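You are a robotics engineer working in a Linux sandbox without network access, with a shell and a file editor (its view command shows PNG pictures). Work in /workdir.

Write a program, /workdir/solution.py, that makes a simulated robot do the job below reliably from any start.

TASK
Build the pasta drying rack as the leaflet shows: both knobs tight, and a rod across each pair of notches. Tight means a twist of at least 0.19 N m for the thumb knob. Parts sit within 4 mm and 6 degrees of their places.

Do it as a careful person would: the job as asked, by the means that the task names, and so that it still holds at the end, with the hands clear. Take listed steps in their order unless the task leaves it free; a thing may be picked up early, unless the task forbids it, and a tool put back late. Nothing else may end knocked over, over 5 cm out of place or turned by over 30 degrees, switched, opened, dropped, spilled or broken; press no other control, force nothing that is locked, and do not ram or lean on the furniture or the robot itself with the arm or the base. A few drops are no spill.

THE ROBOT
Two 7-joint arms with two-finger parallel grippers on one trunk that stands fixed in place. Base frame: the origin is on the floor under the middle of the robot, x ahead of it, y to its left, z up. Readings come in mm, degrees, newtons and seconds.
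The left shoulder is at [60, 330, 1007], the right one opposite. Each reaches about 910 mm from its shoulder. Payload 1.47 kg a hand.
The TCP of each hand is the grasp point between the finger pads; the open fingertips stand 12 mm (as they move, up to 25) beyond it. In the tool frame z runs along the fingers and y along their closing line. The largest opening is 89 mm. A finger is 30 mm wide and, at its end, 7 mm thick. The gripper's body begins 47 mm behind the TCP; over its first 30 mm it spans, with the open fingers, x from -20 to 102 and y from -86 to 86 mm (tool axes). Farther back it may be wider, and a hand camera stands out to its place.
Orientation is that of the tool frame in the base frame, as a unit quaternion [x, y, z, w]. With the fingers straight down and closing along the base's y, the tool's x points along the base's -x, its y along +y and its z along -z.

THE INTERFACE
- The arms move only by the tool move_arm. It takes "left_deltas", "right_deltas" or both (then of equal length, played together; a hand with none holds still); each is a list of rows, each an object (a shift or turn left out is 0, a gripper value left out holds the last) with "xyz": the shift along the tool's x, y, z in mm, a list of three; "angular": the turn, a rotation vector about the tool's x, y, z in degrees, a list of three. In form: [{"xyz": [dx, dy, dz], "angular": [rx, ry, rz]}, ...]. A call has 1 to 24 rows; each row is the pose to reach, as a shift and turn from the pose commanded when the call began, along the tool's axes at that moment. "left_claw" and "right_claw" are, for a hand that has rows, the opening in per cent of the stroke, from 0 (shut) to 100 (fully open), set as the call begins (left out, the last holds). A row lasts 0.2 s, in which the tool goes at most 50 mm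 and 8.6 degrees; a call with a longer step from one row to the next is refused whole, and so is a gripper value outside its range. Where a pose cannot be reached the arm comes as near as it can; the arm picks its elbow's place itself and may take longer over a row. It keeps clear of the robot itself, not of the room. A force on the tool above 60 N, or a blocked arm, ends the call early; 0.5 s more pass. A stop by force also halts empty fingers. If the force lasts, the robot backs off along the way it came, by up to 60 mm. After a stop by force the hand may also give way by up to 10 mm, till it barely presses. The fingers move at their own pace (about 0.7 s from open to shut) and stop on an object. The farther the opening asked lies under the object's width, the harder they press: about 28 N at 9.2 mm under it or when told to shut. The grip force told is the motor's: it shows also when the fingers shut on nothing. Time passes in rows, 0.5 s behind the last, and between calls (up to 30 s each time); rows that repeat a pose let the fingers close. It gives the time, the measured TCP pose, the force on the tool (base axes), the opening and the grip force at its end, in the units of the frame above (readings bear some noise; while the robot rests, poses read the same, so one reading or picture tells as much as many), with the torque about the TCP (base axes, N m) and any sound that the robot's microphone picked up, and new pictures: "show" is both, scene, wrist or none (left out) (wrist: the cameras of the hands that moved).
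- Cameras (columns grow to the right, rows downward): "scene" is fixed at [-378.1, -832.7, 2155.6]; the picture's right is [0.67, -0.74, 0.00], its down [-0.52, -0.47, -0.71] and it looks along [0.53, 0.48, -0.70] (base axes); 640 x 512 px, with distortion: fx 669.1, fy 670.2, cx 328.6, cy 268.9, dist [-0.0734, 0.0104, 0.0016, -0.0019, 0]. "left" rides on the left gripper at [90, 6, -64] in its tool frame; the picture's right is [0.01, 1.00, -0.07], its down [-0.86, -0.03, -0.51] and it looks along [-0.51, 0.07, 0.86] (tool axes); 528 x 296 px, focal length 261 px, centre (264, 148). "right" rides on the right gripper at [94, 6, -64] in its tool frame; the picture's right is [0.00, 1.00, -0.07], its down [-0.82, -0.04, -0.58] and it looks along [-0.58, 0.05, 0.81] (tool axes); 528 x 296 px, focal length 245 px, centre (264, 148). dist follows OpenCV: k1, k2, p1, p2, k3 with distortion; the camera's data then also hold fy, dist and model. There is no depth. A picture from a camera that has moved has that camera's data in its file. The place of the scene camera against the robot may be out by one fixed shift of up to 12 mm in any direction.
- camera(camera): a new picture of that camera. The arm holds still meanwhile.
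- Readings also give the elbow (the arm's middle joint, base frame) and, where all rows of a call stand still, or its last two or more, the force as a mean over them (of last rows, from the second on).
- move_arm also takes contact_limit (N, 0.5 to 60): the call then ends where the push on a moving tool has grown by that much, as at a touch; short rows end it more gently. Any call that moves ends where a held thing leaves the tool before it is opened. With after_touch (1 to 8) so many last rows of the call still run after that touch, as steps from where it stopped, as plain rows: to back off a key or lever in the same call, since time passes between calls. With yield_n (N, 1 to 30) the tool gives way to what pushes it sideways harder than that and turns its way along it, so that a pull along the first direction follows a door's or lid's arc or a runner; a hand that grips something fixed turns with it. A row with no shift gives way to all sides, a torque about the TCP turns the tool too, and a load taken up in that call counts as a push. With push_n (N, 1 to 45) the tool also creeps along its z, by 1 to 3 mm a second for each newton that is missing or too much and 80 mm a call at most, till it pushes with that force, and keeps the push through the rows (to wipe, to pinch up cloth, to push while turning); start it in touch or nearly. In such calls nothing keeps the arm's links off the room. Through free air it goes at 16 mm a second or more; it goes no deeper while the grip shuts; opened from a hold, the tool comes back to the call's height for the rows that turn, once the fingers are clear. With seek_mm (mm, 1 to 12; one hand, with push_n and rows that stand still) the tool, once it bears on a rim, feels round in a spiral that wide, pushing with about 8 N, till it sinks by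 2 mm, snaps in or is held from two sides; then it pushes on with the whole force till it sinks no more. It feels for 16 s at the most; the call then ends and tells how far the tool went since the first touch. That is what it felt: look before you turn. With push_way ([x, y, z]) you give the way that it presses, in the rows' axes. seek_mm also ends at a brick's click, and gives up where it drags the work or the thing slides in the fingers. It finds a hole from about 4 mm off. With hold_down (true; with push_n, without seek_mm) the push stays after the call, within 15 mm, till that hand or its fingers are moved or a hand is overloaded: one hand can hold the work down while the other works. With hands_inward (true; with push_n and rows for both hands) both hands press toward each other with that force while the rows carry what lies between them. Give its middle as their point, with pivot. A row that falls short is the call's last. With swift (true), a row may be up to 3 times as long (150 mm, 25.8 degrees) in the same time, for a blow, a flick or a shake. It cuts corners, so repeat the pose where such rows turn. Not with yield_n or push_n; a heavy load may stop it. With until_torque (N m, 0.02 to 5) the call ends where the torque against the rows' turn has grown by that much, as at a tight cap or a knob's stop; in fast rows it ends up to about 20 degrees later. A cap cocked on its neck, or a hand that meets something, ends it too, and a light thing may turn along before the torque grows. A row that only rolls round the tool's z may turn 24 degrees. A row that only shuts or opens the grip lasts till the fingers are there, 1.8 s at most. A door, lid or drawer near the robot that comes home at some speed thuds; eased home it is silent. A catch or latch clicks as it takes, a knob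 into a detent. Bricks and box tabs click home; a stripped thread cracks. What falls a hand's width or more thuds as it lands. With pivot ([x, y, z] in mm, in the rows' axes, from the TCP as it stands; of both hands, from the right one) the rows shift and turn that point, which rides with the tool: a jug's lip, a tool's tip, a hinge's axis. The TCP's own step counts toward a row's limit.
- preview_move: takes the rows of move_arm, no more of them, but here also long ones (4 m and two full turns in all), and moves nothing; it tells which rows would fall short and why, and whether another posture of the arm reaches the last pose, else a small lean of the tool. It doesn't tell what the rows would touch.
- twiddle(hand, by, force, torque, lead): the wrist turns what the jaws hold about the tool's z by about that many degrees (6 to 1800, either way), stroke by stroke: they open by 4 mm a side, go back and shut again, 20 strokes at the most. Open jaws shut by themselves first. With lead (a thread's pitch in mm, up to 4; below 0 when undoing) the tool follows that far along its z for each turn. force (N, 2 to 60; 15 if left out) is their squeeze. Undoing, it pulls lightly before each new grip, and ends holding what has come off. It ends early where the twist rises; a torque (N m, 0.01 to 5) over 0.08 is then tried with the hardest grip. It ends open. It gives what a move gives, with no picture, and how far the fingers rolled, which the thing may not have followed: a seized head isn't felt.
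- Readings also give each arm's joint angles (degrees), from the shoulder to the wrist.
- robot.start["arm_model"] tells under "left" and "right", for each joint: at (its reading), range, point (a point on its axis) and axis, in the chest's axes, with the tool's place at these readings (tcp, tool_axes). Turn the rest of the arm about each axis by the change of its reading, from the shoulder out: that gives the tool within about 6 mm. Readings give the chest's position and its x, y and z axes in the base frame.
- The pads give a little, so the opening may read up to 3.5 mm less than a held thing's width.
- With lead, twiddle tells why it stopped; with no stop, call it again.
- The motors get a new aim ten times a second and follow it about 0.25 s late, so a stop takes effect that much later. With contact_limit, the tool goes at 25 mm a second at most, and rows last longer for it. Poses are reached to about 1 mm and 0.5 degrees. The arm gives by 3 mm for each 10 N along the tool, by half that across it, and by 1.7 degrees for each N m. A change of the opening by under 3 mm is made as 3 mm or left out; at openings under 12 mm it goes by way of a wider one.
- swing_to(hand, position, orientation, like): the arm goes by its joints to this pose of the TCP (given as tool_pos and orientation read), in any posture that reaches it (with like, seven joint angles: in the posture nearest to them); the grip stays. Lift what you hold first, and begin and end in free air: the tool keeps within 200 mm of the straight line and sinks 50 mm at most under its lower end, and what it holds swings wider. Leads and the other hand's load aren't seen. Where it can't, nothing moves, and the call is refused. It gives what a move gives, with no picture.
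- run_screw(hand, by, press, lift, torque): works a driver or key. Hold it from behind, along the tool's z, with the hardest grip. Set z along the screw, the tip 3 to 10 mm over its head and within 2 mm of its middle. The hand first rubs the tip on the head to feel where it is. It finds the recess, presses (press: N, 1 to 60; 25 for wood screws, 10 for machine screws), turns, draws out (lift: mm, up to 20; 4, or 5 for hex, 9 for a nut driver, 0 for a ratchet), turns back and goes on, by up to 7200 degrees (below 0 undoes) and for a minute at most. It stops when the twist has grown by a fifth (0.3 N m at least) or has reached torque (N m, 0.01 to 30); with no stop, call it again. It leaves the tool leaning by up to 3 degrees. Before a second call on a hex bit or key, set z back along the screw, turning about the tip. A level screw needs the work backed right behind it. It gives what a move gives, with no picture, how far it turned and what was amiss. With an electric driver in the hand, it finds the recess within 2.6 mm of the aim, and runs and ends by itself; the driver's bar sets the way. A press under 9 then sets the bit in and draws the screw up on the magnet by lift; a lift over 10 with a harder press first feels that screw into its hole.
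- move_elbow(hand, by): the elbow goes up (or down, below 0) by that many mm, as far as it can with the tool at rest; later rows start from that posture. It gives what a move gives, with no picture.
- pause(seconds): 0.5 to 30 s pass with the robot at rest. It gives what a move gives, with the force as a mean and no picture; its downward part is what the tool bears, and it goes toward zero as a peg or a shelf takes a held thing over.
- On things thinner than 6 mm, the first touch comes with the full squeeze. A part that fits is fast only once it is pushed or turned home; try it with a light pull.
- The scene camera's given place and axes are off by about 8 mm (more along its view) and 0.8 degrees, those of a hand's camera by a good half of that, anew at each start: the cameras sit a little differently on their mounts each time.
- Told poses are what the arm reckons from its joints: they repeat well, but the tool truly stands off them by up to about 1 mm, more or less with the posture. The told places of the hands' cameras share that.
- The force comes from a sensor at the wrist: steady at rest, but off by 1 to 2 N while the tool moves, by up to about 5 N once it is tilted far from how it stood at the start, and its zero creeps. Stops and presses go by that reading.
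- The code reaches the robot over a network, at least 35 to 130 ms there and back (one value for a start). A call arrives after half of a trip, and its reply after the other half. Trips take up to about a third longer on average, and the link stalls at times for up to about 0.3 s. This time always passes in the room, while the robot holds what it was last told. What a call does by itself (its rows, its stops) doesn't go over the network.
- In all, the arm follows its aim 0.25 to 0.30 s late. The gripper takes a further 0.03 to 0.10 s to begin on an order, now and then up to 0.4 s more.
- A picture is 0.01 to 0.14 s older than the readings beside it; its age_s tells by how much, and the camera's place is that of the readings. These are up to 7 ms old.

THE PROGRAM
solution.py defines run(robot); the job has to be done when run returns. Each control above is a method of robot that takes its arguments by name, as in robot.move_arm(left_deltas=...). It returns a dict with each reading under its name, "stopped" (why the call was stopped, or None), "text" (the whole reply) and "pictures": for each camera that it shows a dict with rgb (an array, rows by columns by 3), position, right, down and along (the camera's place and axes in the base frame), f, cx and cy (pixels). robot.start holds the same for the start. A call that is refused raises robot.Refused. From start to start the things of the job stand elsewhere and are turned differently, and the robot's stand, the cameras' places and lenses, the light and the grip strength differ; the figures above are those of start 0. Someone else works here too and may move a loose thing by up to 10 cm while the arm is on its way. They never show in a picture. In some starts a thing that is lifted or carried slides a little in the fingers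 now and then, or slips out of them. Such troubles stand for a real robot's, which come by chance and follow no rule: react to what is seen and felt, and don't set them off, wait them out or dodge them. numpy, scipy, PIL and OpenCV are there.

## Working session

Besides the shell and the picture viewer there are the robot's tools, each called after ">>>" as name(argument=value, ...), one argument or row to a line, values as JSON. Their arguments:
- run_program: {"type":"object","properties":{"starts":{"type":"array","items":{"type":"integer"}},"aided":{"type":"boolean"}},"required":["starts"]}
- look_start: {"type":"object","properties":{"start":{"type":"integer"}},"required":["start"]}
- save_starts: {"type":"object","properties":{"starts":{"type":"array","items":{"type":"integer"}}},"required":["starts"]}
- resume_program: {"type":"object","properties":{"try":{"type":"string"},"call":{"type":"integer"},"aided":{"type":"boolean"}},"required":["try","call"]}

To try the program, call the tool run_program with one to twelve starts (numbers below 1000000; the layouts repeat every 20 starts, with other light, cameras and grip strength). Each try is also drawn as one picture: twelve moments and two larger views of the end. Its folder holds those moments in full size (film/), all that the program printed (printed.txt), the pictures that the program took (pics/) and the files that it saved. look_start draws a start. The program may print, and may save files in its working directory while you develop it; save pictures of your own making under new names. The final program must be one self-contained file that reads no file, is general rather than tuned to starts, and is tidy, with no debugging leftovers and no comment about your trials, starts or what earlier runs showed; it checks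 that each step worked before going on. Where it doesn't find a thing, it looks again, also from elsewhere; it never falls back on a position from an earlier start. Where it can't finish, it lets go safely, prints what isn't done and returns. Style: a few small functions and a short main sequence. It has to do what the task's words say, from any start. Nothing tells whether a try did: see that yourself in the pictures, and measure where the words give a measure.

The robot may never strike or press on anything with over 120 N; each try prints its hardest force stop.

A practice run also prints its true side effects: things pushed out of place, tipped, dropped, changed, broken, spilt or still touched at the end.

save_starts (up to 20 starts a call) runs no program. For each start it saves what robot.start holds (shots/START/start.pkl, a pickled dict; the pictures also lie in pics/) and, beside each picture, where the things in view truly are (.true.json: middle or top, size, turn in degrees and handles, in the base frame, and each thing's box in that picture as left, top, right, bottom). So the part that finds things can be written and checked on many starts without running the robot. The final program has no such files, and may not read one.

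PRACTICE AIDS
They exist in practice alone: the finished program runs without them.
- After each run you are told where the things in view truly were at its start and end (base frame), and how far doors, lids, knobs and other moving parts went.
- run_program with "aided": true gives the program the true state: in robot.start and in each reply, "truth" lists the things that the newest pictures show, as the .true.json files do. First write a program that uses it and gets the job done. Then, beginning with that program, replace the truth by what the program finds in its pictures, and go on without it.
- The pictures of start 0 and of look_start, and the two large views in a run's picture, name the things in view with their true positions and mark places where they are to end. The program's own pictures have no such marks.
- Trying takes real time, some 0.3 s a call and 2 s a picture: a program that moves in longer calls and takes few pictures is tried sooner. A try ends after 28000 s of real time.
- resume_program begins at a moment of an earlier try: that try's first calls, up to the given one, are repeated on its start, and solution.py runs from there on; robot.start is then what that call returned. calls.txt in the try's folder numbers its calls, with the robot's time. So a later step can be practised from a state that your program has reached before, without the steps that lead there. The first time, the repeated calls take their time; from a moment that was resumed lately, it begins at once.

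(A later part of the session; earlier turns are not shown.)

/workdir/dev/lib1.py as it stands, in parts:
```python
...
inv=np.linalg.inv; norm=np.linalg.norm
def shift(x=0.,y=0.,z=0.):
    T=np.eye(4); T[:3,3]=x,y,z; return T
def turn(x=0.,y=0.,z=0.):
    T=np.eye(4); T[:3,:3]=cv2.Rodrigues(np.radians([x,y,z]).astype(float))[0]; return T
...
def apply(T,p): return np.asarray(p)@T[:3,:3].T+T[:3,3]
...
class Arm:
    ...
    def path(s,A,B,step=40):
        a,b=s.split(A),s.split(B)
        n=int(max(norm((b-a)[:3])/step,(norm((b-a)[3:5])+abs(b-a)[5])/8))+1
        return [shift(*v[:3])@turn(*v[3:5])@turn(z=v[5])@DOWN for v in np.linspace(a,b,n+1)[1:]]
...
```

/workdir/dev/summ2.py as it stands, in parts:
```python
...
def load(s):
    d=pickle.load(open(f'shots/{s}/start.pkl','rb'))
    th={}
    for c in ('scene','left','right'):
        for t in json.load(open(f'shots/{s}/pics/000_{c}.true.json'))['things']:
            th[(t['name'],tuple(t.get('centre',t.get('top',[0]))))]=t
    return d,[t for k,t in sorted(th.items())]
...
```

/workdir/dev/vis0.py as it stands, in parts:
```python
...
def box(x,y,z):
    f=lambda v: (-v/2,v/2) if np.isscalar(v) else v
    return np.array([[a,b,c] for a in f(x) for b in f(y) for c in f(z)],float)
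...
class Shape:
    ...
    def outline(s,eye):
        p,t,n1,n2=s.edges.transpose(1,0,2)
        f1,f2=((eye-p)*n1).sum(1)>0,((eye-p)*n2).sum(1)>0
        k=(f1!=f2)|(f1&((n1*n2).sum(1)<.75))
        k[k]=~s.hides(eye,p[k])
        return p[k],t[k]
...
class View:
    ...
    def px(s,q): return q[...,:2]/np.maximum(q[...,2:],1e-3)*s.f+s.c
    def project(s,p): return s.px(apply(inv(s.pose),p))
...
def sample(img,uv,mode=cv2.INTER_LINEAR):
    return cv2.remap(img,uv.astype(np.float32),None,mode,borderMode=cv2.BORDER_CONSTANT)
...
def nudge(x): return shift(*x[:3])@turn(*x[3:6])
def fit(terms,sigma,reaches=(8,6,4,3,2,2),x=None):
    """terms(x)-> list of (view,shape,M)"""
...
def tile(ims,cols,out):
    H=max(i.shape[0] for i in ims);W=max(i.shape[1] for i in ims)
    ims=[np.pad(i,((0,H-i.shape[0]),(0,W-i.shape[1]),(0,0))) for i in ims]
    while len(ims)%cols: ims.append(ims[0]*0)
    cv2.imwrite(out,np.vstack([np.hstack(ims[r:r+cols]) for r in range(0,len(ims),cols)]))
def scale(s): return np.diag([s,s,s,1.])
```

View /workdir/dev/a.png

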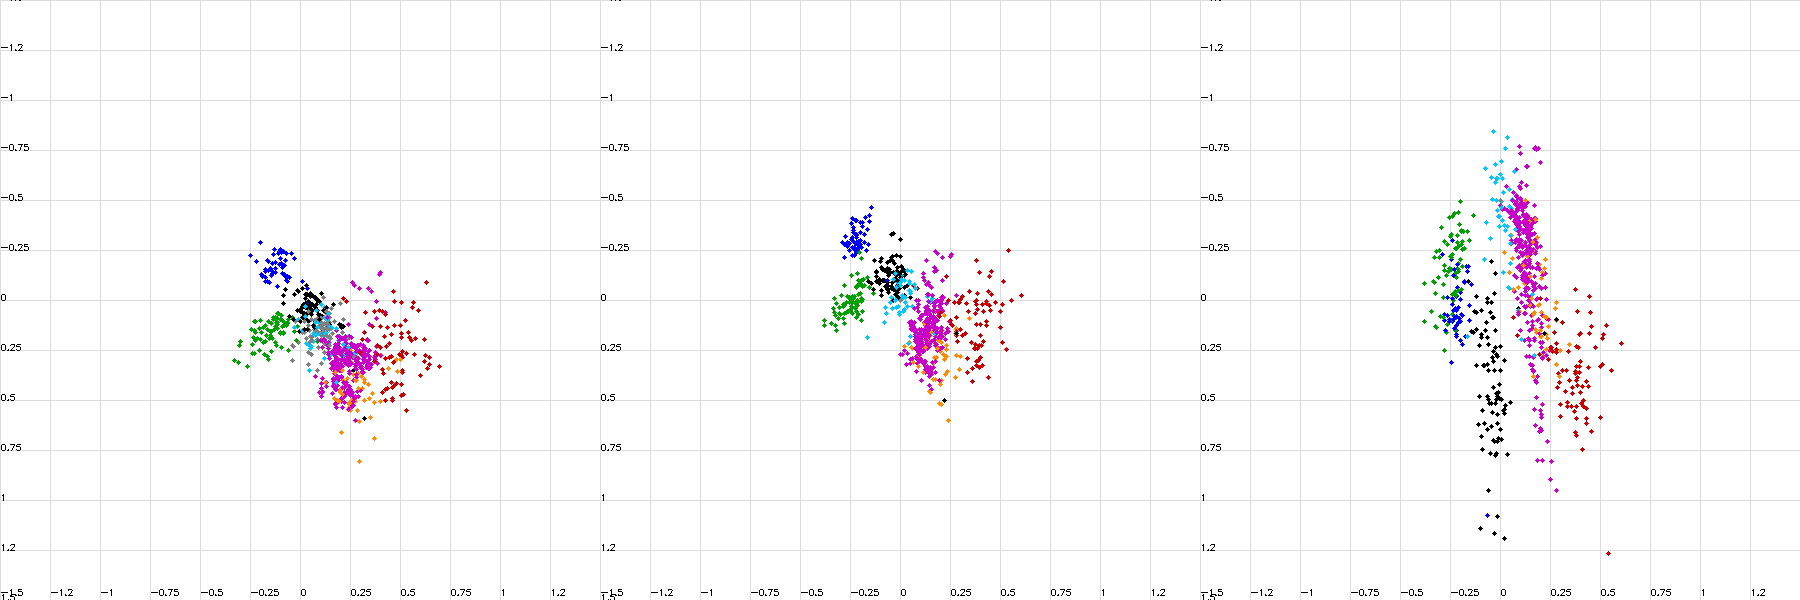

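View /workdir/dev/b.png

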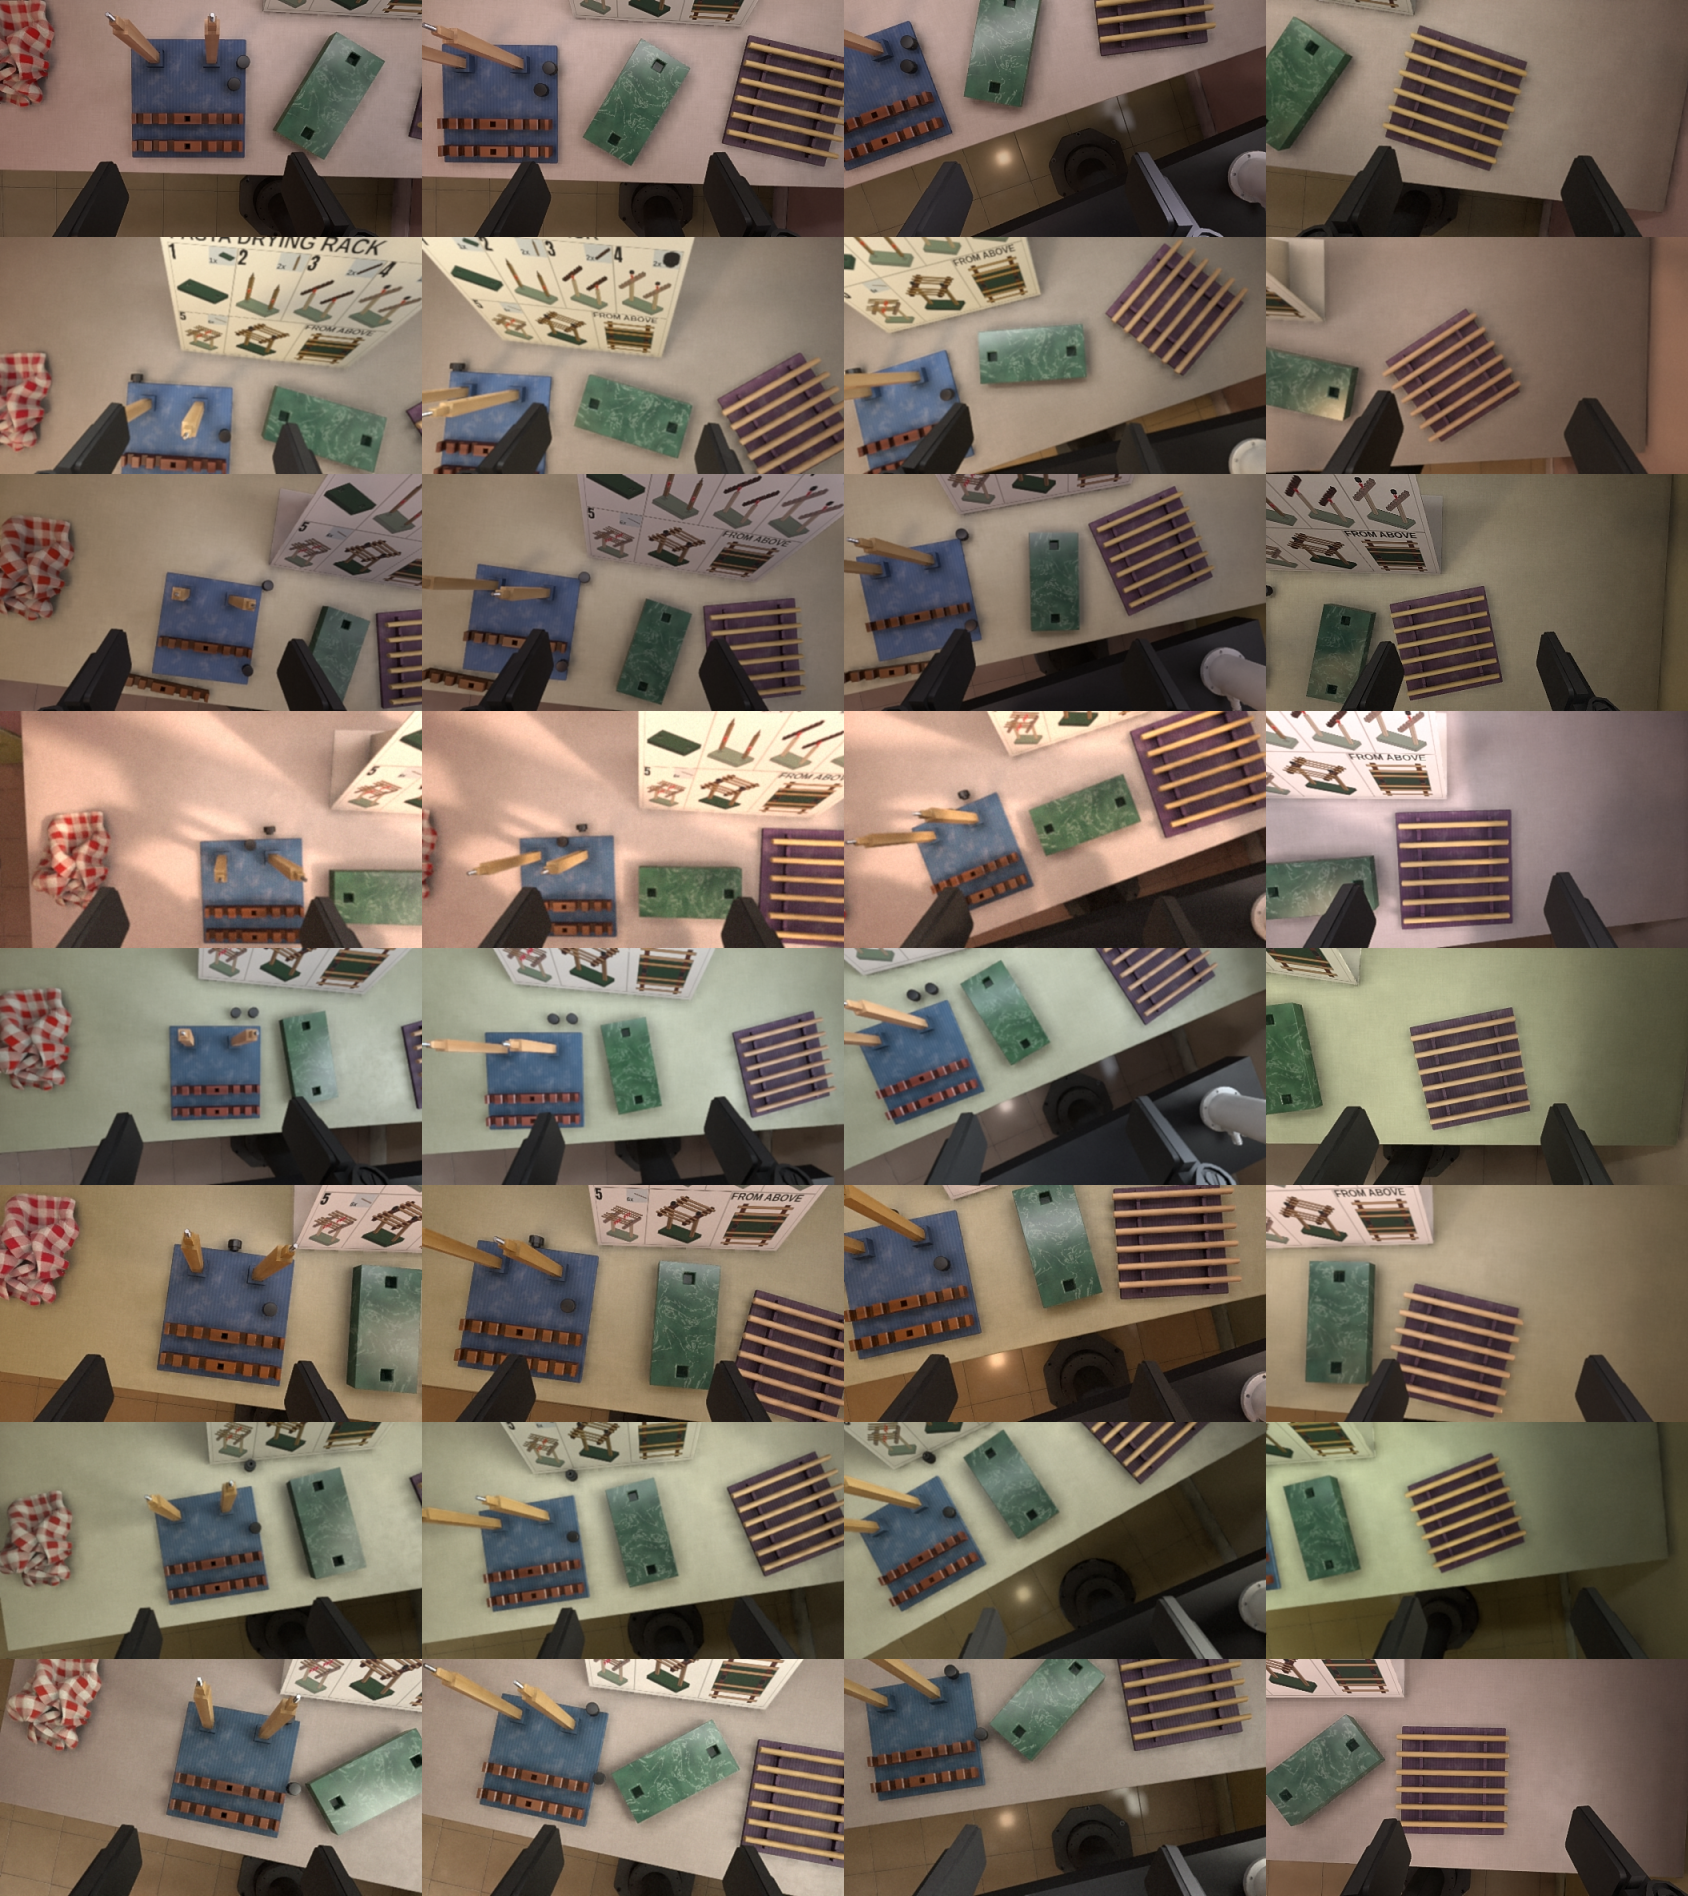

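```bash
cd /workdir/dev && cat > m3.py <<'E'
from vis0 import *
BASE=Shape([box(240,120,(0,28))],pitch=6)
def loadrun(path):
    V=[View(e) for e in pickle.load(open(path+'/log.pkl','rb'))]
    b=[t for v in V for t in v.truth if 'base' in t['name']][0]
    T0=shift(*b['centre'][:2],b['foot_top_z'][0])@turn(z=b['yaw'])@scale(b['size'][0]/240)
    for h in ('left','right'):
        vs=[v for v in V if v.hand==h and v.tag in('base','survey')][:9 if h=='left' else 8]
        def terms(x): return [(v,BASE,inv(v.told@nudge(x[:6]))@T0@shift(*x[6:9])@turn(z=x[9])@scale(1+x[10])) for v in vs]
        x,q,m=fit(terms,[4,4,4,.6,.6,.6,10,10,10,3,.05],(12,10,8,6,4,3,2,2,2))
        print(path[-2:],h[0],' '.join('%.2f'%a for a in x[:10]),'%.3f'%x[10],round(q,2))
        for v in V:
            if v.hand==h: v.fix=nudge(x[:6])
    return V,b['size'][0]/240
if __name__=='__main__':
  ims=[];im2=[];sets=[]
  for s in (2,4,5,7,8,9):
    V,sc=loadrun(f'/workdir/runs/007_start{s}')
    for i,v in enumerate(V):
        if v.tag=='knobside':
            t=min([t for t in v.truth if 'knob' in t['name']],key=lambda t:norm((t['centre']-v.tool[:3,3])[:2]))
            for u in (V[i-1],v):
                uv=u.project(t['centre']); r=22 if u is not v else 40
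                c=cv2.getRectSubPix(u.rgb[:,:,::-1].copy(),(2*r,2*r),tuple(map(float,uv)))
                ims.append((255*(cv2.resize(c,(240,240),interpolation=cv2.INTER_CUBIC)/255)**.6).astype(np.uint8))
    if s==2:
        for tag in ('post4','bar4','knob4','rod4','rod6','knob6'):
            im2.append([v for v in V if v.tag==tag][-1].rgb[:,:,::-1])
  tile(ims,6,'a1.png'); tile(im2,3,'a2.png'); a,b=cv2.imread('a1.png'),cv2.imread('a2.png'); cv2.imwrite('a.png',np.vstack([np.pad(a,((0,0),(0,b.shape[1]-a.shape[1]),(0,0))),b]))
E
python3 m3.py
```

```text
t2 l 3.69 -3.63 -5.74 0.56 -0.13 0.22 0.23 0.23 0.19 -0.30 -0.005 0.82
t2 r -4.00 -1.22 7.95 -0.13 0.11 -0.18 -0.17 0.23 -0.20 -0.19 -0.007 0.89
t4 l -3.10 -1.81 -5.86 -0.02 -0.34 0.31 0.99 -0.67 0.02 0.01 -0.006 0.9
t4 r 2.39 1.43 -10.94 -0.41 -0.08 -0.34 1.69 -0.42 2.02 -0.19 -0.008 0.93
t5 l 2.39 -0.42 13.81 -0.44 -0.49 -0.44 0.26 -1.02 -1.06 -0.11 -0.008 0.91
t5 r -4.46 -0.59 3.97 -0.57 -0.31 0.31 0.02 -0.60 -0.85 -0.02 -0.006 0.91
t7 l 1.83 -0.36 0.04 0.11 0.08 -0.14 -0.42 0.31 -0.58 -0.16 -0.007 0.94
t7 r 0.65 -0.82 -3.80 0.14 0.04 0.24 -0.03 0.31 1.05 -0.21 -0.003 0.93
t8 l -3.46 -4.16 -1.53 0.30 0.23 -0.21 0.66 0.03 -0.70 -0.17 -0.008 0.91
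t8 r -3.44 -3.95 4.73 0.21 0.38 0.22 1.25 0.15 -0.19 -0.30 -0.009 0.86
t9 l -0.11 -1.58 2.63 0.11 0.09 -0.33 0.31 -0.49 1.01 0.43 -0.006 0.93
t9 r 2.79 5.19 0.84 -0.30 -0.03 0.67 0.46 -0.26 -0.30 0.46 -0.004 0.92
```

View /workdir/dev/a.png

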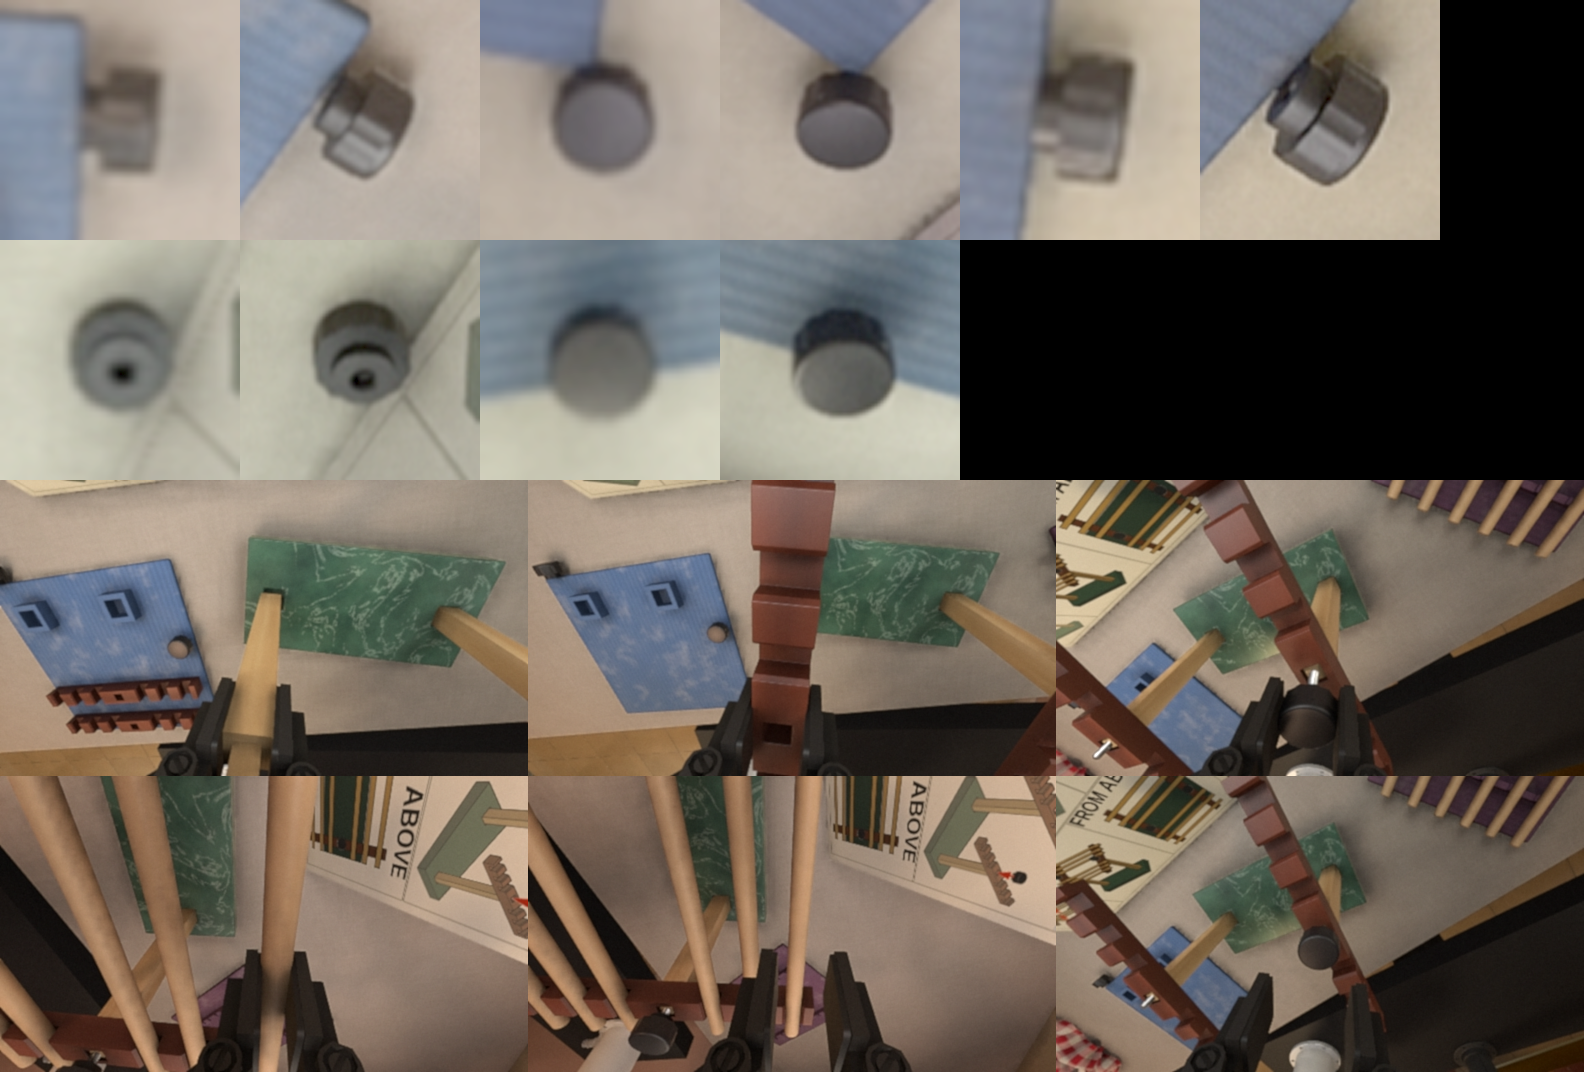

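```bash
cd /workdir
cd dev && cat > m4.py <<'E'
import vis0
from vis0 import *
import sys
G=float(sys.argv[1])
def find_edges(v,shape,M,reach):
    p,t=shape.outline(inv(M)[:3,3])
    q=apply(M,p); uv=v.px(q); d=v.px(apply(M,p+t*.5))-uv
    k=(q[:,2]>20)&(uv>reach+3).all(1)&(uv<np.array(v.img.shape[1::-1])-reach-4).all(1)
    if k.sum()==0: return p[k],uv[k],uv[k],uv[k,0]
    p,uv,d=p[k],uv[k],d[k]; d/=norm(d,axis=1,keepdims=True)+1e-9; n=d[:,::-1]*[1,-1]
    o=np.arange(-reach-1,reach+1.01,.5)
    prof=sum(sample(v.img,uv[:,None]+n[:,None]*o[:,None]+d[:,None]*a,cv2.INTER_CUBIC) for a in (-1,0,1)).clip(1)/3
    lvl=prof.mean((1,2),keepdims=True); prof=(prof/lvl)**G*lvl/G
    g=norm(prof[:,2:]-prof[:,:-2],axis=2); o=o[2:-2]
    l,m,r=g[:,:-2],g[:,1:-1],g[:,2:]
    sc=np.where((m>=l)&(m>r),m*np.exp(-(o/reach)**2),0)
    i=np.arange(len(p)),sc.argmax(1)
    off=o[i[1]]+.25*(r[i]-l[i])/np.maximum(2*m[i]-l[i]-r[i],1e-3)
    w=np.clip(sc[i]/10,0,1)
    return p,uv+n*np.where(w>0,off,0)[:,None],n,w
vis0.find_edges=find_edges
BASE=Shape([box(240,120,(0,28))],pitch=6)
def tip(w): return np.sqrt(55**2-(w/2-9)**2)-30
FING=Shape([box(30,(0,7),(-30,0))],pitch=1); e=FING.edges[:,0]; FING.edges=FING.edges[(e[:,2]>-28)&((e[:,2]>-.01)|((e[:,1]<.01)&(e[:,0]<0)))]
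out=[];fo=[]
for s in (1,2,4,5,6,7,8,9):
    V=[View(e) for e in pickle.load(open(f'/workdir/runs/007_start{s}/log.pkl','rb'))]
    b=[t for v in V for t in v.truth if 'base' in t['name']][0]; sc=b['size'][0]/240
    T0=shift(*b['centre'][:2],(b['centre'][2]+sum(b['foot_top_z']))/3-14*sc)@turn(z=b['yaw'])@scale(sc)
    for h in ('left','right'):
        vs=[v for v in V if v.hand==h and v.tag in('base','survey')][:9 if h=='left' else 8]
        def terms(x): return [(v,BASE,inv(v.told@nudge(x[:6]))@T0@shift(*x[6:9])@turn(z=x[9])@scale(1+x[10])) for v in vs]
        x,q,m=fit(terms,[4,4,7,.6,.6,.6,10,10,10,3,.05],(12,10,8,6,4,3,2,2,2))
        out.append(np.r_[T0[:3,:3]@x[6:9],x[9],x[10]*100,q,m])
        def ft(y): return [(v,FING,inv(v.told@nudge(x[:6]))@v.tool@shift(y[0],y[1],y[2]+tip(v.width))@np.diag([1,sg,1,1])@shift(y=v.width/2+y[3])) for v in vs for sg in (1,-1)]
        y,q,m=fit(ft,[3,3,3,3],(8,6,4,3,2,2)); fo.append(np.r_[y,q,m,out[-1][2]])
np.set_printoptions(precision=2,suppress=True)
print(G,'base',np.mean(out,0),np.std(out,0)); print('  finger',np.mean(fo,0),np.std(fo,0),np.corrcoef(np.array(fo)[:,2],np.array(fo)[:,-1])[0,1])
E
python3 m4.py 1 & python3 m4.py 1.6; wait; python3 m4.py 2.2
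```

```text
1.0 base [-0.38 -0.01 -0.35 -0.17 -0.65  0.9   0.3 ] [0.7  0.51 1.1  0.29 0.27 0.03 0.05]
  finger [-1.59  0.63  1.05  1.13  0.81  0.39 -0.35] [0.54 0.65 0.95 0.22 0.07 0.08 1.1 ] -0.5685054268033156
1.6 base [-0.35 -0.03 -0.3  -0.17 -0.56  0.91  0.28] [0.69 0.52 1.15 0.29 0.22 0.03 0.05]
  finger [-1.17  0.59  1.02  0.92  0.82  0.37 -0.3 ] [0.59 0.67 0.94 0.18 0.06 0.08 1.15] -0.60856811889342
2.2 base [-0.32 -0.03 -0.26 -0.16 -0.47  0.91  0.26] [0.69 0.53 1.21 0.29 0.2  0.03 0.04]
  finger [-0.78  0.53  0.99  0.76  0.82  0.38 -0.26] [0.69 0.69 0.97 0.17 0.06 0.08 1.21] -0.6686191170090545
```

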